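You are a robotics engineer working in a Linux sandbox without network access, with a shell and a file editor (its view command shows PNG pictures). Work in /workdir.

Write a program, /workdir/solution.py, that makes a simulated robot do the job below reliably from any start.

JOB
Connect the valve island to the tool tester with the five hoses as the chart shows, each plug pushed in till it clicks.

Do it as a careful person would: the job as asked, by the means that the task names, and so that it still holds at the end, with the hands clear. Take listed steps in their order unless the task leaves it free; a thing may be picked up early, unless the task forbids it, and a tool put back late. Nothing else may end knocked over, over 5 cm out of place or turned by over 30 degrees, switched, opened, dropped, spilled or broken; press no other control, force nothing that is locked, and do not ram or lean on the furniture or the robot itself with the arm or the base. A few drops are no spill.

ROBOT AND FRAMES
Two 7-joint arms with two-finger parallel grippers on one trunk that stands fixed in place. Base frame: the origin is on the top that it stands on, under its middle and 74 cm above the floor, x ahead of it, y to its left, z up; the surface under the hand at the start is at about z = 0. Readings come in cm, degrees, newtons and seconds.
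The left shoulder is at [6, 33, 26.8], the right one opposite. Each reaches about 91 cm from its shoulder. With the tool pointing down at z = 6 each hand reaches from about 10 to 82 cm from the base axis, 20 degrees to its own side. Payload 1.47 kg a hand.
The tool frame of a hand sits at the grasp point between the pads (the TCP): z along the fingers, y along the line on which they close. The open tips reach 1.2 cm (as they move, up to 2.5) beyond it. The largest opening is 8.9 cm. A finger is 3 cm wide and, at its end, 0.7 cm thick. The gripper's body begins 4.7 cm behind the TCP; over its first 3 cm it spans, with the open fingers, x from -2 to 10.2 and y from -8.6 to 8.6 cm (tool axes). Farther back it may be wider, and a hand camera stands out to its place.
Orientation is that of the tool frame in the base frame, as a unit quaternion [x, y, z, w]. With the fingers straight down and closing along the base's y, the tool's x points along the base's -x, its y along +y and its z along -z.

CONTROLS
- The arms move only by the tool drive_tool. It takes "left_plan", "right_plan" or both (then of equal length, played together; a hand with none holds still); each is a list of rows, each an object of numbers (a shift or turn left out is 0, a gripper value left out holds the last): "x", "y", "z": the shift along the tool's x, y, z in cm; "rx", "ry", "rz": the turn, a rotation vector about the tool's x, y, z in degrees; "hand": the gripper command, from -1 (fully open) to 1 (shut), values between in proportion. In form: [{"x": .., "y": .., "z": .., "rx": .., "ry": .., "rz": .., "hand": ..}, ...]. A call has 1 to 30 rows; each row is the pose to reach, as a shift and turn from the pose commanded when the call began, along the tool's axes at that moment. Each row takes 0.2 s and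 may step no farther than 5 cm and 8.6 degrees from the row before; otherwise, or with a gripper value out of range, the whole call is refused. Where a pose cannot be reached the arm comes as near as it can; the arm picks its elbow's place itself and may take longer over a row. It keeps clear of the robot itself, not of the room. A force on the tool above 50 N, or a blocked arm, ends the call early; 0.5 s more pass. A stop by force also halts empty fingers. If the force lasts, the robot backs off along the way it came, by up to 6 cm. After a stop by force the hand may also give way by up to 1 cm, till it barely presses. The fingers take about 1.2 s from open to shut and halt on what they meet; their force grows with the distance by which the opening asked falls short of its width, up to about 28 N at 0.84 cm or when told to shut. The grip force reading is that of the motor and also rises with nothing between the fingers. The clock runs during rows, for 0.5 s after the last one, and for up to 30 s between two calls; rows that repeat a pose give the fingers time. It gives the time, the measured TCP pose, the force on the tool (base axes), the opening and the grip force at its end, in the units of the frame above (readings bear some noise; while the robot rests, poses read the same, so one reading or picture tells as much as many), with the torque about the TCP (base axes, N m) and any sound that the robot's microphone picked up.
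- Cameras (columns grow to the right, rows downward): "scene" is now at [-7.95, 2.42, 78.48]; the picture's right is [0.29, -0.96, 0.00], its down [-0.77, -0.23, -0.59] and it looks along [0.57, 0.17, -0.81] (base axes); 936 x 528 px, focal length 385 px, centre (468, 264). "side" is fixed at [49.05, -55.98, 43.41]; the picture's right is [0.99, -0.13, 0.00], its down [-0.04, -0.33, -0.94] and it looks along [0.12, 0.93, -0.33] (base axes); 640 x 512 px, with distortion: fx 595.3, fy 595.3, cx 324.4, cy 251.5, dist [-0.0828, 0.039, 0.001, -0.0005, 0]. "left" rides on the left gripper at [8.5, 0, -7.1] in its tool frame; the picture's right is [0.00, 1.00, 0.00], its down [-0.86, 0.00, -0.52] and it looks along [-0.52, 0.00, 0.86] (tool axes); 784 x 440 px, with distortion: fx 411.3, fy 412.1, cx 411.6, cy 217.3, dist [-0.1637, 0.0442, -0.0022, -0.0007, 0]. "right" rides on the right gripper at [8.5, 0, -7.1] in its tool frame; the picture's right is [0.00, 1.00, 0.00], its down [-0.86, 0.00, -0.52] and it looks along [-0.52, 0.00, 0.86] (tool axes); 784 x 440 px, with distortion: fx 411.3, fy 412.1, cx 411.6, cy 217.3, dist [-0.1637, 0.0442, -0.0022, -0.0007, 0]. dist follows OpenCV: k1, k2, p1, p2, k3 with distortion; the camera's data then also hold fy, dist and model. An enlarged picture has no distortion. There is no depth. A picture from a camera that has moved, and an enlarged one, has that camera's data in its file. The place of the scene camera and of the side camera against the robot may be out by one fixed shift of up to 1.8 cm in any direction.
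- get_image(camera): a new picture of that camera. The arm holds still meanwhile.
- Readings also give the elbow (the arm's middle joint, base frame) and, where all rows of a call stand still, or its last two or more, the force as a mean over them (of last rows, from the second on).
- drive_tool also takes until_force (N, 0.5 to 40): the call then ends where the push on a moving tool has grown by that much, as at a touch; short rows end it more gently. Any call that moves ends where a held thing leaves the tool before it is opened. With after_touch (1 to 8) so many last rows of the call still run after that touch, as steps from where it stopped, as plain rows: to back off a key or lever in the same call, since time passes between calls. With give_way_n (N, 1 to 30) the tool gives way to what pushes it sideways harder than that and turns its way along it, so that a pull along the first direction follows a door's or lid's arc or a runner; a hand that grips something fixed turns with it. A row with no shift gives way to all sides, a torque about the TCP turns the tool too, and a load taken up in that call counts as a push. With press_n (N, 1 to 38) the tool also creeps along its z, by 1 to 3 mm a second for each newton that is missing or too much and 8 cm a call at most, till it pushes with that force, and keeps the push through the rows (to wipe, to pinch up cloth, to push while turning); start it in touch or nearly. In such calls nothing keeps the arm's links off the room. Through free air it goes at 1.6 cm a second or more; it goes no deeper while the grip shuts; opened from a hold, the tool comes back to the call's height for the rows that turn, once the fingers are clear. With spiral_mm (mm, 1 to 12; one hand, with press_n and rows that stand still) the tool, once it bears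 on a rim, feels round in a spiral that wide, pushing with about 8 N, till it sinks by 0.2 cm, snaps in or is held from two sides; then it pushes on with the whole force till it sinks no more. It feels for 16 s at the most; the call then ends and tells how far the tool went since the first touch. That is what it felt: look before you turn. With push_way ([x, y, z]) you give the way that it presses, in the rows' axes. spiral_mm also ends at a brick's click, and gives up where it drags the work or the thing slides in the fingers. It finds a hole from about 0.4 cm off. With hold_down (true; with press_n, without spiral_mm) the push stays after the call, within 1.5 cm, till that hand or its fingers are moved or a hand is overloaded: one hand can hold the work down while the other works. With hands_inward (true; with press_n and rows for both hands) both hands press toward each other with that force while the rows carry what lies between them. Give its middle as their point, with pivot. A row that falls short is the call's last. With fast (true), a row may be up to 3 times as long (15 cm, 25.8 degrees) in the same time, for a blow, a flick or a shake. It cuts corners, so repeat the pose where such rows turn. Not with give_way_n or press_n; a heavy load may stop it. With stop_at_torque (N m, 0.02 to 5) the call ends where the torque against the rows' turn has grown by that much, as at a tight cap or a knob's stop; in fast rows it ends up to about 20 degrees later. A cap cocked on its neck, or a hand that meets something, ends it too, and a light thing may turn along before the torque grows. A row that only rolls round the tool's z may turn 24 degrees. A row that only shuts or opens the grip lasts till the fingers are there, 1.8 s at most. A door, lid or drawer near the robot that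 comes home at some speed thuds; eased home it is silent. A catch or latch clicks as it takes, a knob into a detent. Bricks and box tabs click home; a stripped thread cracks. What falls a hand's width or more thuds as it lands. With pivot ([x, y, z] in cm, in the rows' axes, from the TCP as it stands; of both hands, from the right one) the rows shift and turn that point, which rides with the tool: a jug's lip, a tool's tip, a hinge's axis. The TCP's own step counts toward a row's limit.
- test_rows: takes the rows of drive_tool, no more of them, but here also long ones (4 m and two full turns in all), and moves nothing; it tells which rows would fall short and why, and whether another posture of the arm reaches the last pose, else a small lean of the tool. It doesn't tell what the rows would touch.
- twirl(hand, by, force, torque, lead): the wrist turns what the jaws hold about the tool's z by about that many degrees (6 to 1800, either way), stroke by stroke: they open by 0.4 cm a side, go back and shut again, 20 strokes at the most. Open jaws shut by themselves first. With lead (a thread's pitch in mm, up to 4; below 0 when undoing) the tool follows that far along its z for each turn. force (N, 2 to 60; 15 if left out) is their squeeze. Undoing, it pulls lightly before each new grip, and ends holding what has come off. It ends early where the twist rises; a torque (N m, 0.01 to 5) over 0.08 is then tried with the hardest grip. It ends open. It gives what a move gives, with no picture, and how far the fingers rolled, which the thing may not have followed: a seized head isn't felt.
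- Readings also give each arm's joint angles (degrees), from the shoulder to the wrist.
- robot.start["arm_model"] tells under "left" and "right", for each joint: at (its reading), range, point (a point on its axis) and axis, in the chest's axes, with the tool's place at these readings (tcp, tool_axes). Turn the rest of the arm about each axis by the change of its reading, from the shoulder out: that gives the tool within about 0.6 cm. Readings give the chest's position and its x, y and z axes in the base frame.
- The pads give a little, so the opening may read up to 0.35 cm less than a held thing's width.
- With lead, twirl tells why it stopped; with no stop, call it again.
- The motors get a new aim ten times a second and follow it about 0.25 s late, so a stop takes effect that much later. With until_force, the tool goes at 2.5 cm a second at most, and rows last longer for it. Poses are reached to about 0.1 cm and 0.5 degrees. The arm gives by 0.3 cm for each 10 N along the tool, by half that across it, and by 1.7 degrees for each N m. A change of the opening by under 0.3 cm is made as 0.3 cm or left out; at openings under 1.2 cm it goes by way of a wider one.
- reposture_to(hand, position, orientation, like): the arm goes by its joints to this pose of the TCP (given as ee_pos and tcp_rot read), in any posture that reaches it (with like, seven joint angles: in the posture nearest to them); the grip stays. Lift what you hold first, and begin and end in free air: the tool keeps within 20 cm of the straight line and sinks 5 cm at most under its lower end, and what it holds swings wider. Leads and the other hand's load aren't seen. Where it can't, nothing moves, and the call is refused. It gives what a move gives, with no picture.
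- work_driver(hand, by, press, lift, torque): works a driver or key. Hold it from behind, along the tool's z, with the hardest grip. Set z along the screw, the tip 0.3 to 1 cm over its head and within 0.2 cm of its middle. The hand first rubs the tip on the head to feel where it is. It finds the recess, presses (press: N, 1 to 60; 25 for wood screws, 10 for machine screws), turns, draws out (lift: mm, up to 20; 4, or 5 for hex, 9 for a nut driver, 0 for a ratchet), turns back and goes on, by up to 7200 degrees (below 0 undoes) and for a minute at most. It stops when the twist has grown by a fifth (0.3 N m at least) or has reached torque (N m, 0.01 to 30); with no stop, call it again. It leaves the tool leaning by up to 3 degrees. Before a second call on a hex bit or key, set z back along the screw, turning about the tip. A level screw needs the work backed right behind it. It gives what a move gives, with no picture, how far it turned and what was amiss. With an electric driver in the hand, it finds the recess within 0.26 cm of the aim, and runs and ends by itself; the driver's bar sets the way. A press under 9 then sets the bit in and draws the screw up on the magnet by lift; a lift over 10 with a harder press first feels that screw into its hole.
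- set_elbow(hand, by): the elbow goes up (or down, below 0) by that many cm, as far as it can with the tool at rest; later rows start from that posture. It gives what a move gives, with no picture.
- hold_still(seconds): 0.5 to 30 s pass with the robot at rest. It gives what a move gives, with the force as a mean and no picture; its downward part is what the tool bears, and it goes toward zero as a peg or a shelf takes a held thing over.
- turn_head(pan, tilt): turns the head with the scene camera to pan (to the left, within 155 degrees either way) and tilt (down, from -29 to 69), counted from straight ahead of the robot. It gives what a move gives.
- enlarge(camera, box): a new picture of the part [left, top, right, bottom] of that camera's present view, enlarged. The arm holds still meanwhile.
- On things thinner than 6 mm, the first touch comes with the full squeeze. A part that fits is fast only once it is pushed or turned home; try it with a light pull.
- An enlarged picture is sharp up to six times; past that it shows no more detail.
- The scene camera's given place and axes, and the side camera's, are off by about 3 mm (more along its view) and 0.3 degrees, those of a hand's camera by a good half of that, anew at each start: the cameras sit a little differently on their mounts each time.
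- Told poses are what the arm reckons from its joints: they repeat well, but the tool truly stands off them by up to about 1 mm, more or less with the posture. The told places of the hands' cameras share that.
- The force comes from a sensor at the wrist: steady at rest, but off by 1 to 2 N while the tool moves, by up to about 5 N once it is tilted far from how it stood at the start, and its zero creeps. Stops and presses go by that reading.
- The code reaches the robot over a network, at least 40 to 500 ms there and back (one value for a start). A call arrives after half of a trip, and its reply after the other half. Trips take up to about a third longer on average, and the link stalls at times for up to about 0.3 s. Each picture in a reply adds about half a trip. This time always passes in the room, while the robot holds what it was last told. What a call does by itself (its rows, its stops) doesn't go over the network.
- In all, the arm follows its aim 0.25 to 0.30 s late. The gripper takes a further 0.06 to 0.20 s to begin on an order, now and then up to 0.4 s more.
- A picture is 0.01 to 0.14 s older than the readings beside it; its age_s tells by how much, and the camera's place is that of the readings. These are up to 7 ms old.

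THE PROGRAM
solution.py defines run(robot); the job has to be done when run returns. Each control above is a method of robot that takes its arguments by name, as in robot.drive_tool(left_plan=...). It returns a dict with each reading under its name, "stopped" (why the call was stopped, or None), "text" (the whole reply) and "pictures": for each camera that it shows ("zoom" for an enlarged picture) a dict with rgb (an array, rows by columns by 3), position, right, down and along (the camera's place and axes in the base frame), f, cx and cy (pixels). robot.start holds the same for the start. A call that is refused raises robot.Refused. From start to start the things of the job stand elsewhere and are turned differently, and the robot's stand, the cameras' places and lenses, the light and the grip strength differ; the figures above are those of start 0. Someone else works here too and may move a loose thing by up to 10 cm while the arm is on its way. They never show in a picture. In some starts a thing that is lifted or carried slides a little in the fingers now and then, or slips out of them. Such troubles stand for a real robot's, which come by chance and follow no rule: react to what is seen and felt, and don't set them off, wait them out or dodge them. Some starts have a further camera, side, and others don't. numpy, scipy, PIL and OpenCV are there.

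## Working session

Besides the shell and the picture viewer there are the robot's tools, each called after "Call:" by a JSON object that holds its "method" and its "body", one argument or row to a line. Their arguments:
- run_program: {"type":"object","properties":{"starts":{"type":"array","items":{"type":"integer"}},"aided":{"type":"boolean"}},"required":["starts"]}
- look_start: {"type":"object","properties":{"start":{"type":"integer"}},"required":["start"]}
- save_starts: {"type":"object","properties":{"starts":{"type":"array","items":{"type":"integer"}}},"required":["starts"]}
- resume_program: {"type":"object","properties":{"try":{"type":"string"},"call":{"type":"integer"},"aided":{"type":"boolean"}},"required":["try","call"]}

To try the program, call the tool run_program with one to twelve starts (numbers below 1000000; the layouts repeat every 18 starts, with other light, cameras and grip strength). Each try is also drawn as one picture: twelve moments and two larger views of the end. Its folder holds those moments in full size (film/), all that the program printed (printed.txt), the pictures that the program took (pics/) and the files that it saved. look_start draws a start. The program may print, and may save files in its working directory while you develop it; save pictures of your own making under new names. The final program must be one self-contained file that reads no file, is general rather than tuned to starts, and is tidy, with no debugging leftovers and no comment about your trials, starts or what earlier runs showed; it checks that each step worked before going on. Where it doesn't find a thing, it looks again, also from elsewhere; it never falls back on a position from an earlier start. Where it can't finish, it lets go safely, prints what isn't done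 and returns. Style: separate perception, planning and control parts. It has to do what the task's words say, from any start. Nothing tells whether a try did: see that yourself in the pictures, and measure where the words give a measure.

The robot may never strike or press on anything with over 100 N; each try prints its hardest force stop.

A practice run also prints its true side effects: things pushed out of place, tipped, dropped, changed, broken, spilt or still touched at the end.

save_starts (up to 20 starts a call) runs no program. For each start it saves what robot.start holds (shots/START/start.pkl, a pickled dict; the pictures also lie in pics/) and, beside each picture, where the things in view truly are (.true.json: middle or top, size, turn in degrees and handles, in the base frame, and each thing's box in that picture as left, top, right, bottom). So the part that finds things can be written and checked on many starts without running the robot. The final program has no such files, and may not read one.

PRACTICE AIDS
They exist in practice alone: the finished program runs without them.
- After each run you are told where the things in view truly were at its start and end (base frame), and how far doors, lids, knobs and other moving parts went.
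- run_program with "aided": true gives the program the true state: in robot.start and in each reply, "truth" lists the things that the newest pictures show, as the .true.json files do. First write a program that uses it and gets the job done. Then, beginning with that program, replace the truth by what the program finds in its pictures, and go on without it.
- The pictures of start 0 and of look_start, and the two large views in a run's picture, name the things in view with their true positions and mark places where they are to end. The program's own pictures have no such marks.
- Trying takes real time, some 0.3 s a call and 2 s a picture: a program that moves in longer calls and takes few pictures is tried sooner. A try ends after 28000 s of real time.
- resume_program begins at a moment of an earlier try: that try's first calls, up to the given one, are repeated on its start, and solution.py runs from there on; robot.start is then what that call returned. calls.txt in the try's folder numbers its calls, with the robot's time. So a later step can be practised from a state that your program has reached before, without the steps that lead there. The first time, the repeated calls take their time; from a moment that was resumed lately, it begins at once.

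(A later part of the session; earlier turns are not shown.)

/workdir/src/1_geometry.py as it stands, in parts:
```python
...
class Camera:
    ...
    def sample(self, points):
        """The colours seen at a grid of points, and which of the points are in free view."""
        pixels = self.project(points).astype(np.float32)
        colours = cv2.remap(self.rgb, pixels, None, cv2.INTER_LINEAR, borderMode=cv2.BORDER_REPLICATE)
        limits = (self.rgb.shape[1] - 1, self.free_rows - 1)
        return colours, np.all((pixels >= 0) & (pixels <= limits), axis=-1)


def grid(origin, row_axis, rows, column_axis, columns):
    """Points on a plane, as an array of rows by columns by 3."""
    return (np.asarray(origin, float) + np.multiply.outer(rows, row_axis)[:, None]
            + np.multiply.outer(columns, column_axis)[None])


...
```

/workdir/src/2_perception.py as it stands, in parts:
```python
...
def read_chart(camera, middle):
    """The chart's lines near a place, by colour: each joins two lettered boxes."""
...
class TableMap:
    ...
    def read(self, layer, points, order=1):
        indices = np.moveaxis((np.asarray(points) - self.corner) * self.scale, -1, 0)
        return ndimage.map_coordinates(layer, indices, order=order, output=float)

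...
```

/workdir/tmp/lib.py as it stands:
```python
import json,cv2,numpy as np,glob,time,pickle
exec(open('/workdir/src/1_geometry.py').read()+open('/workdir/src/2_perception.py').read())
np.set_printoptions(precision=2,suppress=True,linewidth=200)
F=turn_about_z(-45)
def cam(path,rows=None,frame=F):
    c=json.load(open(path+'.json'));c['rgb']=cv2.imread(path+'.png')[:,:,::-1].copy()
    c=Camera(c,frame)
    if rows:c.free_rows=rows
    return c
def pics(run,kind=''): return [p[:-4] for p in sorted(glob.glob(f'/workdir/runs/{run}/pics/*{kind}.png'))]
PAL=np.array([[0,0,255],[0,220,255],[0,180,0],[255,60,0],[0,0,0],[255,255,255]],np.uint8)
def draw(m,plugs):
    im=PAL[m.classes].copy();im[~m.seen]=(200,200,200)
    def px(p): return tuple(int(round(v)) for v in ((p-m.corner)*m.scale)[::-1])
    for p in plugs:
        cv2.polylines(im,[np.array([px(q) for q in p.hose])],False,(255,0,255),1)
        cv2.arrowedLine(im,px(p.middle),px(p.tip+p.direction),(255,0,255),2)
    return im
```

Call:
{"method": "run_program", "body": {
  "starts": [0,1,2,3,4,5,6,7,8]
}}

```text
start 0: the program crashed; ended at 33 s after 27 calls; force stops 0; side effects: none; picture: runs/008_start0/film.png
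truly, at the start (base frame, cm): blue hose middle [48.4, 36.0, 0.4]; blue hose plug middle [32.3, 19.8, 0.7], turned 134.0 degrees; blue hose plug middle [65.0, 51.7, 0.7], turned 130.0 degrees; green hose middle [46.1, 23.0, 0.4]; green hose plug middle [33.9, 3.7, 0.7], turned 148.0 degrees; green hose plug middle [60.5, 40.8, 0.7], turned 135.0 degrees; red hose middle [64.4, 19.7, 0.4]; red hose plug middle [47.7, 4.1, 0.7], turned 133.0 degrees; red hose plug middle [81.3, 35.1, 0.7], turned 133.0 degrees; yellow hose middle [55.3, 23.1, 0.5]; yellow hose plug middle [42.5, 4.1, 0.7], turned 143.0 degrees; yellow hose plug middle [66.7, 42.8, 0.7], turned 151.0 degrees; black hose middle [60.4, 28.0, 0.4]; black hose plug middle [41.9, 14.6, 0.7], turned -55.0 degrees; black hose plug middle [77.8, 42.6, 0.7], turned -47.0 degrees; air line chart middle [30.6, 54.4, 16.8], turned 62.0 degrees
truly, at the end (base frame, cm): blue hose middle [48.4, 36.0, 0.4]; blue hose plug middle [32.3, 19.8, 0.7], turned 134.0 degrees; blue hose plug middle [65.0, 51.7, 0.7], turned 130.0 degrees; green hose middle [46.1, 23.0, 0.4]; green hose plug middle [33.9, 3.7, 0.7], turned 148.0 degrees; green hose plug middle [60.5, 40.8, 0.7], turned 135.0 degrees; red hose middle [64.4, 19.7, 0.4]; red hose plug middle [47.7, 4.1, 0.7], turned 133.0 degrees; red hose plug middle [81.3, 35.1, 0.7], turned 133.0 degrees; yellow hose middle [55.3, 23.1, 0.5]; yellow hose plug middle [42.5, 4.1, 0.7], turned 143.0 degrees; yellow hose plug middle [66.7, 42.8, 0.7], turned 151.0 degrees; black hose middle [60.4, 28.0, 0.4]; black hose plug middle [41.9, 14.6, 0.7], turned -55.0 degrees; black hose plug middle [77.8, 42.6, 0.7], turned -47.0 degrees; air line chart middle [30.6, 54.4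, 16.8], turned 62.0 degrees
Traceback (most recent call last):
  File "solution.py", line 1059, in run
    _run(_Spy(robot))
    ~~~~^^^^^^^^^^^^^
  File "solution.py", line 1006, in run
    job.learn_bench()
    ~~~~~~~~~~~~~~~^^
  File "solution.py", line 989, in learn_bench
    self.wiring = self.read_wiring()
                  ~~~~~~~~~~~~~~~~^^
  File "solution.py", line 983, in read_wiring
    raise Setback("the chart couldn't be read")
<run_path>.Setback: the chart couldn't be read

start 1: the program crashed; ended at 33 s after 27 calls; force stops 0; side effects: none; picture: runs/008_start1/film.png
truly, at the start (base frame, cm): blue hose middle [57.1, 19.2, 0.7]; blue hose plug middle [37.1, 8.2, 0.7], turned -60.0 degrees; blue hose plug middle [78.1, 28.4, 0.7], turned -47.0 degrees; green hose middle [43.7, 27.7, 0.6]; green hose plug middle [29.0, 10.2, 0.7], turned 136.0 degrees; green hose plug middle [57.2, 46.2, 0.8], turned 130.0 degrees; red hose middle [66.7, 23.4, 0.4]; red hose plug middle [51.3, 6.6, 0.7], turned 137.0 degrees; red hose plug middle [82.3, 40.1, 0.7], turned 135.0 degrees; yellow hose middle [52.5, 38.0, 0.4]; yellow hose plug middle [35.3, 22.9, 0.7], turned -49.0 degrees; yellow hose plug middle [68.9, 53.8, 0.7], turned -42.0 degrees; black hose middle [62.2, 28.0, 0.4]; black hose plug middle [50.5, 8.7, 0.7], turned 158.0 degrees; black hose plug middle [77.0, 45.3, 0.7], turned 138.0 degrees; air line chart middle [33.6, 53.9, 16.8], turned 56.0 degrees
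truly, at the end (base frame, cm): blue hose middle [57.1, 19.2, 0.7]; blue hose plug middle [37.1, 8.2, 0.7], turned -60.0 degrees; blue hose plug middle [78.1, 28.4, 0.7], turned -47.0 degrees; green hose middle [43.7, 27.7, 0.6]; green hose plug middle [29.0, 10.2, 0.7], turned 136.0 degrees; green hose plug middle [57.2, 46.2, 0.8], turned 130.0 degrees; red hose middle [66.7, 23.4, 0.4]; red hose plug middle [51.3, 6.6, 0.7], turned 137.0 degrees; red hose plug middle [82.3, 40.1, 0.7], turned 135.0 degrees; yellow hose middle [52.5, 38.0, 0.4]; yellow hose plug middle [35.3, 22.9, 0.7], turned -49.0 degrees; yellow hose plug middle [68.9, 53.8, 0.7], turned -42.0 degrees; black hose middle [62.2, 28.0, 0.4]; black hose plug middle [50.5, 8.7, 0.7], turned 158.0 degrees; black hose plug middle [77.0, 45.3, 0.7], turned 138.0 degrees; air line chart middle [33.6, 53.9, 16.8], turned 56.0 degrees
Traceback (most recent call last):
  File "solution.py", line 1059, in run
    _run(_Spy(robot))
    ~~~~^^^^^^^^^^^^^
  File "solution.py", line 1006, in run
    job.learn_bench()
    ~~~~~~~~~~~~~~~^^
  File "solution.py", line 989, in learn_bench
    self.wiring = self.read_wiring()
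                  ~~~~~~~~~~~~~~~~^^
  File "solution.py", line 983, in read_wiring
    raise Setback("the chart couldn't be read")
<run_path>.Setback: the chart couldn't be read

start 2: the program crashed; ended at 33 s after 27 calls; force stops 0; side effects: none; picture: runs/008_start2/film.png
truly, at the start (base frame, cm): blue hose middle [40.0, 24.6, 0.4]; blue hose plug middle [24.0, 8.3, 0.7], turned 135.0 degrees; blue hose plug middle [56.1, 40.8, 0.7], turned 135.0 degrees; green hose middle [42.2, 20.0, 0.4]; green hose plug middle [26.8, 3.1, 0.7], turned -43.0 degrees; green hose plug middle [57.7, 36.7, 0.7], turned 137.0 degrees; red hose middle [63.8, 17.6, 0.4]; red hose plug middle [47.7, 1.5, 0.7], turned 135.0 degrees; red hose plug middle [80.1, 33.7, 0.7], turned 135.0 degrees; yellow hose middle [51.6, 16.2, 0.6]; yellow hose plug middle [35.2, 0.4, 0.7], turned 132.0 degrees; yellow hose plug middle [66.1, 33.5, 0.7], turned 134.0 degrees; black hose middle [57.5, 20.5, 0.5]; black hose plug middle [43.2, 2.7, 0.7], turned -40.0 degrees; black hose plug middle [73.6, 36.7, 0.7], turned -49.0 degrees; air line chart middle [31.6, 49.0, 16.8], turned 45.0 degrees
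truly, at the end (base frame, cm): blue hose middle [40.0, 24.6, 0.4]; blue hose plug middle [24.0, 8.3, 0.7], turned 135.0 degrees; blue hose plug middle [56.1, 40.8, 0.7], turned 135.0 degrees; green hose middle [42.2, 20.0, 0.4]; green hose plug middle [26.8, 3.1, 0.7], turned -43.0 degrees; green hose plug middle [57.7, 36.7, 0.7], turned 137.0 degrees; red hose middle [63.8, 17.6, 0.4]; red hose plug middle [47.7, 1.5, 0.7], turned 135.0 degrees; red hose plug middle [80.1, 33.7, 0.7], turned 135.0 degrees; yellow hose middle [51.6, 16.2, 0.6]; yellow hose plug middle [35.2, 0.4, 0.7], turned 132.0 degrees; yellow hose plug middle [66.1, 33.5, 0.7], turned 134.0 degrees; black hose middle [57.5, 20.5, 0.5]; black hose plug middle [43.2, 2.7, 0.7], turned -40.0 degrees; black hose plug middle [73.6, 36.7, 0.7], turned -49.0 degrees; air line chart middle [31.6, 49.0, 16.8], turned 45.0 degrees
Traceback (most recent call last):
  File "solution.py", line 1059, in run
    _run(_Spy(robot))
    ~~~~^^^^^^^^^^^^^
  File "solution.py", line 1006, in run
    job.learn_bench()
    ~~~~~~~~~~~~~~~^^
  File "solution.py", line 989, in learn_bench
    self.wiring = self.read_wiring()
                  ~~~~~~~~~~~~~~~~^^
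  File "solution.py", line 983, in read_wiring
    raise Setback("the chart couldn't be read")
<run_path>.Setback: the chart couldn't be read

start 3: the program crashed; ended at 31 s after 27 calls; force stops 0; side effects: none; picture: runs/008_start3/film.png
truly, at the start (base frame, cm): blue hose middle [59.3, 29.1, 0.4]; blue hose plug middle [43.2, 12.8, 0.7], turned 135.0 degrees; blue hose plug middle [75.4, 45.2, 0.7], turned 135.0 degrees; green hose middle [52.8, 38.2, 0.5]; green hose plug middle [38.0, 21.0, 0.8], turned 166.0 degrees; green hose plug middle [69.6, 53.5, 0.7], turned 131.0 degrees; red hose middle [59.4, 16.5, 0.4]; red hose plug middle [43.0, 0.5, 0.7], turned 133.0 degrees; red hose plug middle [75.7, 32.5, 0.7], turned 135.0 degrees; yellow hose middle [41.9, 29.0, 0.5]; yellow hose plug middle [24.8, 13.8, 0.7], turned -51.0 degrees; yellow hose plug middle [57.3, 45.8, 0.8], turned -15.0 degrees; black hose middle [62.3, 23.5, 0.4]; black hose plug middle [47.2, 6.3, 0.7], turned 140.0 degrees; black hose plug middle [77.6, 40.4, 0.7], turned 139.0 degrees; air line chart middle [35.1, 58.2, 16.8], turned 41.0 degrees
truly, at the end (base frame, cm): blue hose middle [59.3, 29.1, 0.4]; blue hose plug middle [43.2, 12.8, 0.7], turned 135.0 degrees; blue hose plug middle [75.4, 45.2, 0.7], turned 135.0 degrees; green hose middle [52.8, 38.2, 0.5]; green hose plug middle [38.0, 21.0, 0.8], turned 166.0 degrees; green hose plug middle [69.6, 53.5, 0.7], turned 131.0 degrees; red hose middle [59.4, 16.5, 0.4]; red hose plug middle [43.0, 0.5, 0.7], turned 133.0 degrees; red hose plug middle [75.7, 32.5, 0.7], turned 135.0 degrees; yellow hose middle [41.9, 29.0, 0.5]; yellow hose plug middle [24.8, 13.8, 0.7], turned -51.0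 degrees; yellow hose plug middle [57.3, 45.8, 0.8], turned -15.0 degrees; black hose middle [62.3, 23.5, 0.4]; black hose plug middle [47.2, 6.3, 0.7], turned 140.0 degrees; black hose plug middle [77.6, 40.4, 0.7], turned 139.0 degrees; air line chart middle [35.1, 58.2, 16.8], turned 41.0 degrees
Traceback (most recent call last):
  File "solution.py", line 1059, in run
    _run(_Spy(robot))
    ~~~~^^^^^^^^^^^^^
  File "solution.py", line 1006, in run
    job.learn_bench()
    ~~~~~~~~~~~~~~~^^
  File "solution.py", line 989, in learn_bench
    self.wiring = self.read_wiring()
                  ~~~~~~~~~~~~~~~~^^
  File "solution.py", line 983, in read_wiring
    raise Setback("the chart couldn't be read")
<run_path>.Setback: the chart couldn't be read

start 4: the program crashed; ended at 34 s after 27 calls; force stops 0; side effects: none; picture: runs/008_start4/film.png
truly, at the start (base frame, cm): blue hose middle [56.3, 27.0, 0.4]; blue hose plug middle [40.7, 10.3, 0.7], turned 137.0 degrees; blue hose plug middle [71.9, 43.6, 0.7], turned 137.0 degrees; green hose middle [42.9, 27.4, 0.4]; green hose plug middle [28.4, 9.7, 0.7], turned -40.0 degrees; green hose plug middle [57.6, 44.9, 0.7], turned 140.0 degrees; red hose middle [59.6, 17.9, 0.4]; red hose plug middle [42.9, 2.3, 0.7], turned 133.0 degrees; red hose plug middle [76.4, 33.4, 0.7], turned 133.0 degrees; yellow hose middle [56.0, 34.3, 0.4]; yellow hose plug middle [39.5, 18.6, 0.7], turned -47.0 degrees; yellow hose plug middle [72.7, 49.9, 0.7], turned -47.0 degrees; black hose middle [55.7, 19.3, 0.4]; black hose plug middle [39.0, 3.8, 0.7], turned -47.0 degrees; black hose plug middle [72.7, 34.6, 0.7], turned 132.0 degrees; air line chart middle [30.2, 50.3, 16.8], turned 54.0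 degrees
truly, at the end (base frame, cm): blue hose middle [56.3, 27.0, 0.4]; blue hose plug middle [40.7, 10.3, 0.7], turned 137.0 degrees; blue hose plug middle [71.9, 43.6, 0.7], turned 137.0 degrees; green hose middle [42.9, 27.4, 0.4]; green hose plug middle [28.4, 9.7, 0.7], turned -40.0 degrees; green hose plug middle [57.6, 44.9, 0.7], turned 140.0 degrees; red hose middle [59.6, 17.9, 0.4]; red hose plug middle [42.9, 2.3, 0.7], turned 133.0 degrees; red hose plug middle [76.4, 33.4, 0.7], turned 133.0 degrees; yellow hose middle [56.0, 34.3, 0.4]; yellow hose plug middle [39.5, 18.6, 0.7], turned -47.0 degrees; yellow hose plug middle [72.7, 49.9, 0.7], turned -47.0 degrees; black hose middle [55.7, 19.3, 0.4]; black hose plug middle [39.0, 3.8, 0.7], turned -47.0 degrees; black hose plug middle [72.7, 34.6, 0.7], turned 132.0 degrees; air line chart middle [30.2, 50.3, 16.8], turned 54.0 degrees
Traceback (most recent call last):
  File "solution.py", line 1059, in run
    _run(_Spy(robot))
    ~~~~^^^^^^^^^^^^^
  File "solution.py", line 1006, in run
    job.learn_bench()
    ~~~~~~~~~~~~~~~^^
  File "solution.py", line 989, in learn_bench
    self.wiring = self.read_wiring()
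                  ~~~~~~~~~~~~~~~~^^
  File "solution.py", line 983, in read_wiring
    raise Setback("the chart couldn't be read")
<run_path>.Setback: the chart couldn't be read

start 5: the program crashed; ended at 41 s after 27 calls; force stops 0; side effects: none; picture: runs/008_start5/film.png
truly, at the start (base frame, cm): blue hose middle [48.3, 28.4, 0.6]; blue hose plug middle [37.9, 8.0, 0.7], turned 151.0 degrees; blue hose plug middle [59.3, 48.5, 0.7], turned 147.0 degrees; green hose middle [52.4, 35.4, 0.4]; green hose plug middle [37.4, 18.4, 0.7], turned 142.0 degrees; green hose plug middle [68.5, 51.5, 0.7], turned 136.0 degrees; red hose middle [62.2, 20.6, 0.4]; red hose plug middle [47.1, 3.4, 0.7], turned 138.0 degrees; red hose plug middle [77.4, 37.6, 0.7], turned 138.0 degrees; yellow hose middle [54.9, 32.7, 0.5]; yellow hose plug middle [38.5, 16.8, 0.8], turned 155.0 degrees; yellow hose plug middle [70.8, 49.1, 0.7], turned 138.0 degrees; black hose middle [60.0, 26.1, 0.4]; black hose plug middle [44.6, 9.2, 0.7], turned -43.0 degrees; black hose plug middle [75.5, 42.8, 0.7], turned 137.0 degrees; air line chart middle [31.2, 54.9, 16.8], turned 63.0 degrees
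truly, at the end (base frame, cm): blue hose middle [48.3, 28.4, 0.6]; blue hose plug middle [37.9, 8.0, 0.7], turned 151.0 degrees; blue hose plug middle [59.3, 48.5, 0.7], turned 147.0 degrees; green hose middle [52.4, 35.4, 0.4]; green hose plug middle [37.4, 18.4, 0.7], turned 142.0 degrees; green hose plug middle [68.5, 51.5, 0.7], turned 136.0 degrees; red hose middle [62.2, 20.6, 0.4]; red hose plug middle [47.1, 3.4, 0.7], turned 138.0 degrees; red hose plug middle [77.4, 37.6, 0.7], turned 138.0 degrees; yellow hose middle [54.9, 32.7, 0.5]; yellow hose plug middle [38.5, 16.8, 0.8], turned 155.0 degrees; yellow hose plug middle [70.8, 49.1, 0.7], turned 138.0 degrees; black hose middle [60.0, 26.1, 0.4]; black hose plug middle [44.6, 9.2, 0.7], turned -43.0 degrees; black hose plug middle [75.5, 42.8, 0.7], turned 137.0 degrees; air line chart middle [31.2, 54.9, 16.8], turned 63.0 degrees
Traceback (most recent call last):
  File "solution.py", line 1059, in run
    _run(_Spy(robot))
    ~~~~^^^^^^^^^^^^^
  File "solution.py", line 1006, in run
    job.learn_bench()
    ~~~~~~~~~~~~~~~^^
  File "solution.py", line 989, in learn_bench
    self.wiring = self.read_wiring()
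                  ~~~~~~~~~~~~~~~~^^
  File "solution.py", line 983, in read_wiring
    raise Setback("the chart couldn't be read")
<run_path>.Setback: the chart couldn't be read

start 6: the program crashed; ended at 41 s after 27 calls; force stops 0; side effects: none; picture: runs/008_start6/film.png
truly, at the start (base frame, cm): blue hose middle [59.8, 29.6, 0.4]; blue hose plug middle [43.7, 13.4, 0.7], turned 135.0 degrees; blue hose plug middle [76.0, 45.7, 0.7], turned 135.0 degrees; green hose middle [51.6, 33.8, 0.4]; green hose plug middle [34.2, 18.9, 0.8], turned 166.0 degrees; green hose plug middle [68.2, 49.5, 0.7], turned 134.0 degrees; red hose middle [61.1, 17.4, 0.4]; red hose plug middle [43.9, 2.4, 0.7], turned 131.0 degrees; red hose plug middle [78.4, 32.4, 0.7], turned 131.0 degrees; yellow hose middle [42.2, 25.9, 0.6]; yellow hose plug middle [28.9, 7.3, 0.7], turned 145.0 degrees; yellow hose plug middle [55.9, 44.2, 0.7], turned 142.0 degrees; black hose middle [61.2, 26.4, 0.4]; black hose plug middle [45.2, 10.2, 0.7], turned -46.0 degrees; black hose plug middle [77.5, 42.5, 0.7], turned 135.0 degrees; air line chart middle [32.5, 54.1, 16.8], turned 58.0 degrees
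truly, at the end (base frame, cm): blue hose middle [59.8, 29.6, 0.4]; blue hose plug middle [43.7, 13.4, 0.7], turned 135.0 degrees; blue hose plug middle [76.0, 45.7, 0.7], turned 135.0 degrees; green hose middle [51.6, 33.8, 0.4]; green hose plug middle [34.2, 18.9, 0.8], turned 166.0 degrees; green hose plug middle [68.2, 49.5, 0.7], turned 134.0 degrees; red hose middle [61.1, 17.4, 0.4]; red hose plug middle [43.9, 2.4, 0.7], turned 131.0 degrees; red hose plug middle [78.4, 32.4, 0.7], turned 131.0 degrees; yellow hose middle [42.2, 25.9, 0.6]; yellow hose plug middle [28.9, 7.3, 0.7], turned 145.0 degrees; yellow hose plug middle [55.9, 44.2, 0.7], turned 142.0 degrees; black hose middle [61.2, 26.4, 0.4]; black hose plug middle [45.2, 10.2, 0.7], turned -46.0 degrees; black hose plug middle [77.5, 42.5, 0.7], turned 135.0 degrees; air line chart middle [32.5, 54.1, 16.8], turned 58.0 degrees
Traceback (most recent call last):
  File "solution.py", line 1059, in run
    _run(_Spy(robot))
    ~~~~^^^^^^^^^^^^^
  File "solution.py", line 1006, in run
    job.learn_bench()
    ~~~~~~~~~~~~~~~^^
  File "solution.py", line 989, in learn_bench
    self.wiring = self.read_wiring()
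                  ~~~~~~~~~~~~~~~~^^
  File "solution.py", line 983, in read_wiring
    raise Setback("the chart couldn't be read")
<run_path>.Setback: the chart couldn't be read

start 7: the program crashed; ended at 33 s after 27 calls; force stops 0; side effects: none; picture: runs/008_start7/film.png
truly, at the start (base frame, cm): blue hose middle [57.1, 26.9, 0.4]; blue hose plug middle [41.2, 10.4, 0.7], turned -47.0 degrees; blue hose plug middle [72.9, 43.4, 0.7], turned 135.0 degrees; green hose middle [52.8, 33.1, 0.4]; green hose plug middle [36.8, 17.1, 0.7], turned 140.0 degrees; green hose plug middle [69.6, 48.4, 0.7], turned -43.0 degrees; red hose middle [64.8, 22.2, 0.4]; red hose plug middle [49.2, 5.5, 0.7], turned 137.0 degrees; red hose plug middle [80.5, 38.8, 0.7], turned 137.0 degrees; yellow hose middle [56.1, 36.0, 0.7]; yellow hose plug middle [45.2, 15.9, 0.8], turned -35.0 degrees; yellow hose plug middle [68.4, 55.3, 0.7], turned -35.0 degrees; black hose middle [59.9, 24.6, 0.4]; black hose plug middle [44.4, 7.9, 0.7], turned -43.0 degrees; black hose plug middle [75.6, 41.3, 0.7], turned 137.0 degrees; air line chart middle [30.2, 54.0, 16.8], turned 65.0 degrees
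truly, at the end (base frame, cm): blue hose middle [57.1, 26.9, 0.4]; blue hose plug middle [41.2, 10.4, 0.7], turned -47.0 degrees; blue hose plug middle [72.9, 43.4, 0.7], turned 135.0 degrees; green hose middle [52.8, 33.1, 0.4]; green hose plug middle [36.8, 17.1, 0.7], turned 140.0 degrees; green hose plug middle [69.6, 48.4, 0.7], turned -43.0 degrees; red hose middle [64.8, 22.2, 0.4]; red hose plug middle [49.2, 5.5, 0.7], turned 137.0 degrees; red hose plug middle [80.5, 38.8, 0.7], turned 137.0 degrees; yellow hose middle [56.1, 36.0, 0.7]; yellow hose plug middle [45.2, 15.9, 0.8], turned -35.0 degrees; yellow hose plug middle [68.4, 55.3, 0.7], turned -35.0 degrees; black hose middle [59.9, 24.6, 0.4]; black hose plug middle [44.4, 7.9, 0.7], turned -43.0 degrees; black hose plug middle [75.6, 41.3, 0.7], turned 137.0 degrees; air line chart middle [30.2, 54.0, 16.8], turned 65.0 degrees
Traceback (most recent call last):
  File "solution.py", line 1059, in run
    _run(_Spy(robot))
    ~~~~^^^^^^^^^^^^^
  File "solution.py", line 1006, in run
    job.learn_bench()
    ~~~~~~~~~~~~~~~^^
  File "solution.py", line 989, in learn_bench
    self.wiring = self.read_wiring()
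                  ~~~~~~~~~~~~~~~~^^
  File "solution.py", line 983, in read_wiring
    raise Setback("the chart couldn't be read")
<run_path>.Setback: the chart couldn't be read

start 8: the program ran to its end; ended at 38 s after 29 calls; force stops 0; side effects: none; picture: runs/008_start8/film.png
truly, at the start (base frame, cm): blue hose middle [58.4, 29.3, 0.4]; blue hose plug middle [42.3, 13.0, 0.7], turned -45.0 degrees; blue hose plug middle [74.6, 45.4, 0.7], turned -45.0 degrees; green hose middle [50.7, 36.8, 0.4]; green hose plug middle [33.8, 21.4, 0.7], turned 131.0 degrees; green hose plug middle [67.7, 52.0, 0.7], turned 132.0 degrees; red hose middle [52.9, 23.6, 0.6]; red hose plug middle [42.0, 3.7, 0.7], turned 141.0 degrees; red hose plug middle [57.8, 45.5, 0.8], turned 154.0 degrees; yellow hose middle [53.2, 29.9, 0.4]; yellow hose plug middle [37.6, 13.2, 0.7], turned -43.0 degrees; yellow hose plug middle [68.9, 46.4, 0.7], turned -44.0 degrees; black hose middle [65.8, 23.3, 0.4]; black hose plug middle [50.4, 6.4, 0.7], turned 136.0 degrees; black hose plug middle [80.6, 40.7, 0.7], turned 142.0 degrees; air line chart middle [30.7, 46.8, 16.8], turned 47.0 degrees
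truly, at the end (base frame, cm): blue hose middle [58.4, 29.3, 0.4]; blue hose plug middle [42.3, 13.0, 0.7], turned -45.0 degrees; blue hose plug middle [74.6, 45.4, 0.7], turned -45.0 degrees; green hose middle [50.7, 36.8, 0.4]; green hose plug middle [33.8, 21.4, 0.7], turned 131.0 degrees; green hose plug middle [67.7, 52.0, 0.7], turned 132.0 degrees; red hose middle [52.9, 23.6, 0.6]; red hose plug middle [42.0, 3.7, 0.7], turned 141.0 degrees; red hose plug middle [57.8, 45.5, 0.8], turned 154.0 degrees; yellow hose middle [53.2, 29.9, 0.4]; yellow hose plug middle [37.6, 13.2, 0.7], turned -43.0 degrees; yellow hose plug middle [68.9, 46.4, 0.7], turned -44.0 degrees; black hose middle [65.8, 23.3, 0.4]; black hose plug middle [50.4, 6.4, 0.7], turned 136.0 degrees; black hose plug middle [80.6, 40.7, 0.7], turned 142.0 degrees; air line chart middle [30.7, 47.0, 16.8], turned 47.0 degrees
```

```bash
cd /workdir; ls runs/008_start8; cat runs/008_start8/log.txt | cut -c1-200; grep -h -E 'fine|wiring|SETB|REFUS|row None' runs/008*/log.txt
```

```text
calls.txt
film
film.png
log.txt
pics
printed.txt
solution.py
1 2.9 make_room<learn_bench<run p [-3.95 53.09 38.69] h-135 F [ 0.28  0.14 -0.1 ] w 8.88 q [-31, -34, 11, 120, 6, 93, 158]
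2 4.3 follow<rise<make_room p [-3.97 53.05 46.03] h-135 F [-0.28 -0.   -0.2 ] w 8.88 q [-32, -29, 11, 104, 5, 104, 158]
3 9.4 travel<make_room<learn_bench p [19.99 50.   43.98] h0 F [-0.35  0.21  0.2 ] w 8.88 q [85, 39, -111, 80, 39, 111, -59]
4 11.2 travel<search_ports<learn_bench p [12.28 51.99 18.55] h0 F [ 0.14  0.   -0.1 ] w 8.88 q [95, 55, -103, 124, 43, 83, -73]
5 get_image look<search_ports<learn_bench<run
6 12.9 travel<search_ports<learn_bench p [18.08 51.97 17.29] h0 F [0.99 0.85 0.1 ] w 8.88 q [77, 56, -82, 97, 30, 95, -59]
7 get_image look<search_ports<learn_bench<run
   row [ 6.6  43.52  4.46  6.6  57.8   4.46]
8 15.1 travel<search_ports<learn_bench p [12.3  72.   18.62] h0 F [ 0.28  0.28 -0.1 ] w 8.88 q [49, 55, -82, 91, 44, 84, -81]
9 get_image look<search_ports<learn_bench<run
10 16.9 travel<search_ports<learn_bench p [18.   72.04 17.22] h0 F [1.2  0.64 0.3 ] w 8.88 q [35, 65, -70, 59, 31, 100, -66]
11 get_image look<search_ports<learn_bench<run
   row [ 6.6  66.52  4.46  6.6  80.8   4.46]
12 19.5 travel<look_at<measure_ports p [ 9.06 73.63 14.62] h-0 F [ 0.07 -0.07  0.3 ] w 8.88 q [47, 56, -82, 99, 51, 77, -89]
13 enlarge zoom<measure_ports<learn_bench<run
14 21.4 travel<look_at<measure_ports p [13.55 73.62 12.23] h-0 F [1.63 1.06 0.6 ] w 8.88 q [37, 69, -72, 69, 31, 93, -70]
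15 enlarge zoom<measure_ports<learn_bench<run
   fine [ 6.52 66.4   4.37  6.52 80.69  4.37]
16 24.7 travel<look_at<measure_ports p [ 9.06 50.64 14.62] h-0 F [0.14 0.   0.2 ] w 8.88 q [108, 38, -106, 138, 35, 64, -66]
17 enlarge zoom<measure_ports<learn_bench<run
18 26.6 travel<look_at<measure_ports p [13.51 50.68 12.24] h-0 F [1.41 0.99 0.7 ] w 8.88 q [82, 59, -81, 109, 30, 89, -60]
19 enlarge zoom<measure_ports<learn_bench<run
   fine [ 6.64 43.44  4.41  6.55 57.69  4.41]
20 28.8 travel<read_wiring<learn_bench p [ 9.89 52.69 35.05] h-14 F [2.05 1.34 0.  ] w 8.88 q [91, 47, -105, 98, 11, 103, -79]
21 get_image look<read_wiring<learn_bench<run
   chart [2, 0, 1, 4]
22 30.8 travel<read_wiring<learn_bench p [13.6  58.9  30.13] h-4 F [1.98 1.27 0.4 ] w 8.88 q [64, 51, -84, 80, 13, 108, -70]
23 get_image look<read_wiring<learn_bench<run
   chart [2, 0, 1, 4]
24 32.8 travel<read_wiring<learn_bench p [ 8.01 57.52 39.16] h-8 F [1.2  0.78 0.6 ] w 8.88 q [79, 43, -107, 89, 17, 107, -82]
25 get_image look<read_wiring<learn_bench<run
   chart [2, 0, 1, 4]
26 34.9 travel<read_wiring<learn_bench p [12.6  46.74 37.38] h-25 F [ 2.12  0.99 -0.1 ] w 8.88 q [106, 41, -105, 97, 3, 105, -76]
27 get_image look<read_wiring<learn_bench<run
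   chart [3, 2, 0, 1]
   wiring {'green': [5, 1], 'red': [8, 2], 'yellow': [9, 3], 'black': [7, 4], 'blue': [6, 0]}
28 37.4 travel<survey<run p [21.93 57.47 38.22] h0 F [ 0.   -0.57 -0.4 ] w 8.88 q [78, 44, -109, 92, 53, 97, -70]
29 get_image look<survey<run<run
   plugs green [([8.87, 39.19], -93, 103, 1.2), ([10.94, 84.31], 88, 103, 1.2)]
   plugs red [([8.65, 72.86], 131, 104, 0.0), ([26.99, 32.47], -84, 104, 0.0)]
   plugs yellow [([15.74, 81.29], 92, 103, 0.8), ([17.22, 35.94], -88, 104, 0.8)]
   plugs black [([30.97, 40.37], -87, 104, 0.0), ([27.92, 85.49], 96, 103, 0.0)]
   plugs blue [([20.67, 39.29], -90, 103, 0.8), ([20.52, 84.69], 90, 103, 1.2)]
   fine [ 6.73 66.18  4.15  6.76 80.69  4.15]
   fine [ 6.78 43.17  4.14  6.76 57.68  4.14]
20 27.1 travel<read_wiring<learn_bench p [10.1  52.64 35.02] h-14 F [ 0.07  0.35 -0.5 ] w 8.88 q [91, 47, -104, 97, 11, 103, -79]
21 get_image look<read_wiring<learn_bench<run
22 29.0 travel<read_wiring<learn_bench p [13.72 58.67 30.17] h-4 F [ 0.49  0.07 -0.2 ] w 8.88 q [65, 51, -84, 80, 13, 108, -70]
23 get_image look<read_wiring<learn_bench<run
24 30.8 travel<read_wiring<learn_bench p [ 8.2  57.42 39.15] h-8 F [-0.21  0.07  0.3 ] w 8.88 q [79, 43, -107, 89, 17, 107, -82]
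25 get_image look<read_wiring<learn_bench<run
26 32.6 travel<read_wiring<learn_bench p [12.71 46.61 37.42] h-25 F [0.07 0.07 0.2 ] w 8.88 q [106, 41, -104, 97, 3, 105, -76]
27 get_image look<read_wiring<learn_bench<run
   SETBACK the chart couldn't be read
   fine [ 6.67 66.6   4.21  6.7  80.91  4.21]
   fine [ 6.82 43.66  4.27  6.77 57.93  4.27]
20 27.3 travel<read_wiring<learn_bench p [10.1  52.94 35.07] h-14 F [ 0.14 -0.57 -0.3 ] w 8.88 q [90, 47, -104, 97, 11, 103, -79]
21 get_image look<read_wiring<learn_bench<run
22 29.3 travel<read_wiring<learn_bench p [13.82 59.08 30.16] h-4 F [ 0.28 -0.71 -0.3 ] w 8.88 q [63, 51, -83, 79, 13, 109, -69]
23 get_image look<read_wiring<learn_bench<run
24 31.2 travel<read_wiring<learn_bench p [ 8.23 57.77 39.17] h-8 F [ 0.   -0.42 -0.5 ] w 8.88 q [78, 43, -106, 88, 17, 107, -82]
25 get_image look<read_wiring<learn_bench<run
26 33.2 travel<read_wiring<learn_bench p [12.76 46.94 37.39] h-25 F [ 0.57 -0.42 -0.4 ] w 8.88 q [105, 41, -104, 96, 3, 105, -76]
27 get_image look<read_wiring<learn_bench<run
   SETBACK the chart couldn't be read
   fine [ 6.73 61.34  4.22  6.78 75.64  4.22]
   fine [ 6.77 38.34  4.22  6.83 52.64  4.22]
20 27.0 travel<read_wiring<learn_bench p [10.12 47.61 35.12] h-14 F [ 0.   -0.28 -0.5 ] w 8.89 q [101, 47, -108, 101, 11, 106, -75]
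21 get_image look<read_wiring<learn_bench<run
22 28.9 travel<read_wiring<learn_bench p [13.82 53.78 30.15] h-4 F [ 0.14  0.42 -0.2 ] w 8.89 q [74, 50, -88, 86, 13, 109, -67]
23 get_image look<read_wiring<learn_bench<run
24 30.7 travel<read_wiring<learn_bench p [ 8.19 52.44 39.15] h-8 F [ 0.71  0.28 -0.2 ] w 8.89 q [91, 44, -113, 95, 16, 108, -79]
25 get_image look<read_wiring<learn_bench<run
26 32.5 travel<read_wiring<learn_bench p [12.81 41.67 37.42] h-25 F [0.57 0.   0.  ] w 8.89 q [116, 35, -105, 98, 0, 108, -66]
27 get_image look<read_wiring<learn_bench<run
   SETBACK the chart couldn't be read
   fine [ 6.85 66.22  4.25  6.85 80.61  4.25]
   fine [ 6.76 43.13  4.16  6.81 57.68  4.16]
20 25.6 travel<read_wiring<learn_bench p [10.18 52.58 35.06] h-14 F [-0.42 -0.14 -0.1 ] w 8.88 q [91, 47, -104, 97, 11, 103, -78]
21 get_image look<read_wiring<learn_bench<run
22 27.4 travel<read_wiring<learn_bench p [13.82 58.69 30.2 ] h-4 F [-0.42 -0.28 -0.1 ] w 8.88 q [64, 51, -84, 79, 13, 109, -69]
23 get_image look<read_wiring<learn_bench<run
24 29.3 travel<read_wiring<learn_bench p [ 8.28 57.34 39.14] h-8 F [-0.21  0.07 -0.1 ] w 8.88 q [80, 43, -107, 89, 17, 107, -82]
25 get_image look<read_wiring<learn_bench<run
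26 31.1 travel<read_wiring<learn_bench p [12.83 46.53 37.38] h-25 F [ 0.42 -0.57  0.5 ] w 8.88 q [102, 50, -108, 96, 10, 106, -83]
27 get_image look<read_wiring<learn_bench<run
   SETBACK the chart couldn't be read
   fine [ 6.76 66.28  4.08  6.81 80.85  4.08]
   fine [ 6.85 43.32  4.14  6.87 57.81  4.14]
20 27.6 travel<read_wiring<learn_bench p [10.16 52.76 35.13] h-14 F [ 0.57  0.28 -0.4 ] w 8.9 q [90, 47, -104, 97, 11, 103, -79]
21 get_image look<read_wiring<learn_bench<run
22 29.6 travel<read_wiring<learn_bench p [13.83 58.89 30.18] h-4 F [ 0.78  0.64 -0.8 ] w 8.9 q [64, 51, -83, 79, 13, 109, -69]
23 get_image look<read_wiring<learn_bench<run
24 31.6 travel<read_wiring<learn_bench p [ 8.31 57.59 39.18] h-8 F [ 0.57  0.14 -0.2 ] w 8.9 q [79, 43, -107, 89, 17, 107, -82]
25 get_image look<read_wiring<learn_bench<run
26 33.6 travel<read_wiring<learn_bench p [12.81 46.71 37.41] h-25 F [ 0.64 -0.07 -0.3 ] w 8.9 q [105, 41, -104, 96, 3, 105, -76]
27 get_image look<read_wiring<learn_bench<run
   SETBACK the chart couldn't be read
   fine [ 6.66 66.54  4.3   6.7  80.73  4.3 ]
   fine [ 6.67 43.53  4.28  6.69 57.75  4.28]
20 32.3 travel<read_wiring<learn_bench p [ 9.94 52.81 35.06] h-14 F [-0.21 -1.06  0.1 ] w 8.87 q [91, 47, -104, 97, 11, 103, -79]
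21 get_image look<read_wiring<learn_bench<run
22 34.7 travel<read_wiring<learn_bench p [13.59 58.94 30.22] h-4 F [-0.49 -0.92  0.5 ] w 8.87 q [64, 51, -84, 80, 13, 108, -70]
23 get_image look<read_wiring<learn_bench<run
24 37.8 travel<read_wiring<learn_bench p [ 8.19 57.67 39.14] h-8 F [-0.28 -0.57  0.2 ] w 8.87 q [79, 43, -107, 89, 17, 107, -82]
25 get_image look<read_wiring<learn_bench<run
26 40.2 travel<read_wiring<learn_bench p [12.66 46.83 37.42] h-25 F [-0.57 -0.71  0.6 ] w 8.87 q [105, 41, -104, 96, 4, 105, -76]
27 get_image look<read_wiring<learn_bench<run
   SETBACK the chart couldn't be read
   fine [ 6.67 66.4   4.29  6.68 80.74  4.29]
   fine [ 6.75 43.43  4.39  6.78 57.72  4.39]
20 32.4 travel<read_wiring<learn_bench p [10.06 52.75 35.04] h-14 F [0.07 0.78 0.3 ] w 8.88 q [91, 47, -104, 97, 11, 103, -79]
21 get_image look<read_wiring<learn_bench<run
22 34.9 travel<read_wiring<learn_bench p [13.69 58.9  30.2 ] h-4 F [ 0.35 -0.35  0.2 ] w 8.88 q [64, 51, -84, 79, 13, 108, -70]
23 get_image look<read_wiring<learn_bench<run
24 37.4 travel<read_wiring<learn_bench p [ 8.15 57.54 39.13] h-8 F [0.57 0.14 0.6 ] w 8.88 q [79, 43, -107, 89, 17, 107, -82]
25 get_image look<read_wiring<learn_bench<run
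26 39.8 travel<read_wiring<learn_bench p [12.71 46.71 37.39] h-25 F [-0.42 -0.    0.4 ] w 8.88 q [101, 50, -108, 96, 10, 106, -83]
27 get_image look<read_wiring<learn_bench<run
   SETBACK the chart couldn't be read
   fine [ 6.74 71.33  4.19  6.82 85.82  4.19]
   fine [ 6.76 48.36  4.21  6.81 62.86  4.21]
20 27.2 travel<read_wiring<learn_bench p [10.11 57.78 35.08] h-14 F [ 0.28 -0.28  1.3 ] w 8.89 q [80, 47, -99, 92, 11, 101, -82]
21 get_image look<read_wiring<learn_bench<run
22 29.2 travel<read_wiring<learn_bench p [13.84 63.86 30.17] h-4 F [ 0.49 -0.35  2.6 ] w 8.89 q [52, 53, -79, 70, 13, 109, -72]
23 get_image look<read_wiring<learn_bench<run
24 31.2 travel<read_wiring<learn_bench p [ 8.22 62.56 39.09] h-8 F [ 0.71 -0.42  1.  ] w 8.89 q [67, 42, -100, 82, 18, 106, -84]
25 get_image look<read_wiring<learn_bench<run
26 33.2 travel<read_wiring<learn_bench p [12.78 51.76 37.43] h-25 F [ 0.49 -0.35  1.9 ] w 8.89 q [94, 46, -103, 94, 8, 102, -85]
27 get_image look<read_wiring<learn_bench<run
   SETBACK the chart couldn't be read
   fine [ 6.52 66.4   4.37  6.52 80.69  4.37]
   fine [ 6.64 43.44  4.41  6.55 57.69  4.41]
20 28.8 travel<read_wiring<learn_bench p [ 9.89 52.69 35.05] h-14 F [2.05 1.34 0.  ] w 8.88 q [91, 47, -105, 98, 11, 103, -79]
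21 get_image look<read_wiring<learn_bench<run
22 30.8 travel<read_wiring<learn_bench p [13.6  58.9  30.13] h-4 F [1.98 1.27 0.4 ] w 8.88 q [64, 51, -84, 80, 13, 108, -70]
23 get_image look<read_wiring<learn_bench<run
24 32.8 travel<read_wiring<learn_bench p [ 8.01 57.52 39.16] h-8 F [1.2  0.78 0.6 ] w 8.88 q [79, 43, -107, 89, 17, 107, -82]
25 get_image look<read_wiring<learn_bench<run
26 34.9 travel<read_wiring<learn_bench p [12.6  46.74 37.38] h-25 F [ 2.12  0.99 -0.1 ] w 8.88 q [106, 41, -105, 97, 3, 105, -76]
27 get_image look<read_wiring<learn_bench<run
   wiring {'green': [5, 1], 'red': [8, 2], 'yellow': [9, 3], 'black': [7, 4], 'blue': [6, 0]}
```

```bash
cd /workdir; cat > tmp/t5.py <<'E'
exec(open('tmp/lib.py').read())
o=[]
for s in (0,2,7):
    r=[]
    for n in (21,23,25,27):
        c=cam(f'runs/008_start{s}/pics/{n:03d}_left',277)
        points = grid([-13,59,18], [-0.45, 0, 0.89], np.arange(24, -24, -.1), [0, 1, 0], np.arange(-40, 40, .1))
        im,seen=c.sample(points);im[~seen]*=.6;r.append(cv2.resize(im[:,:,::-1],None,fx=.55,fy=.55))
        print(s,n,list(read_chart(c,np.array([-13,59,18]))))
    o.append(np.hstack(r))
cv2.imwrite('tmp/ov.jpg',np.vstack(o))
E
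python3 tmp/t5.py | tr '\n' ' '
```

```text
Traceback (most recent call last):
  File "/workdir/tmp/t5.py", line 6, in <module>
    c=cam(f'runs/008_start{s}/pics/{n:03d}_left',277)
  File "<string>", line 6, in cam
FileNotFoundError: [Errno 2] No such file or directory: 'runs/008_start0/pics/021_left.json'
```

View /workdir/tmp/ov.jpg

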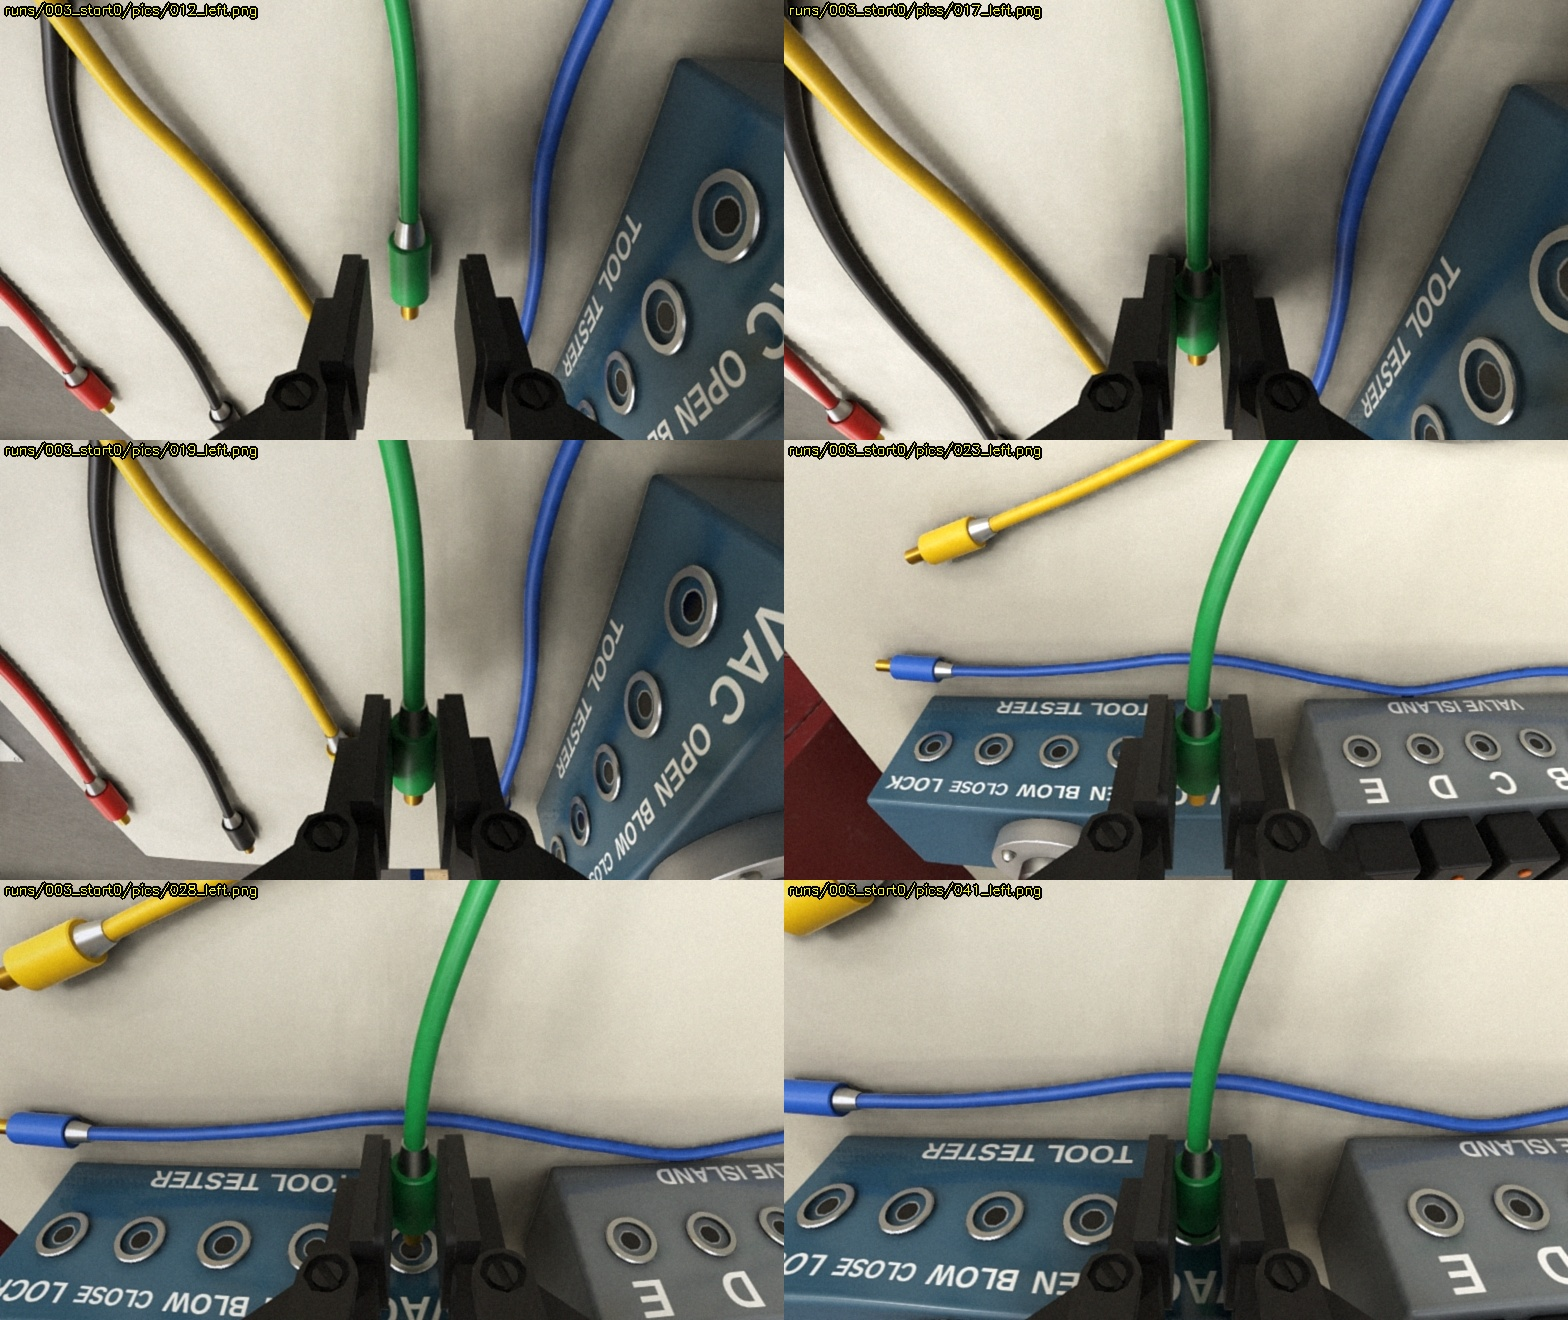

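```bash
cd /workdir; ls runs/008_start0/pics | grep png | tr '\n' ' '; sed -i "s/for n in (21,23,25,27):/for n in pics(f'008_start{s}','left')[-4:]:/; s/c=cam(f'runs.*277)/c=cam(n,277)/; s/print(s,n,/print(s,/" tmp/t5.py; python3 tmp/t5.py | tr '\n' ' '
```

```text
000_left.png 000_right.png 000_scene.png 000_side.png 006_left.png 008_left.png 011_left.png 013_left.png 015_zoom.png 018_zoom.png 020_zoom.png 022_zoom.png 025_left.png 027_left.png 030_left.png 032_left.png 0 [2, 0] 0 [0, 1, 4] 0 [] 0 [2] 2 [2, 0, 1, 4] 2 [2, 0, 1, 4] 2 [2, 0, 1, 4] 2 [3, 2, 0, 1, 4] 7 [2, 0] 7 [0, 1, 4] 7 [] 7 [2] [ WARN:0@4.920] global loadsave.cpp:1063 imwrite_ Unsupported depth image for selected encoder is fallbacked to CV_8U.
```

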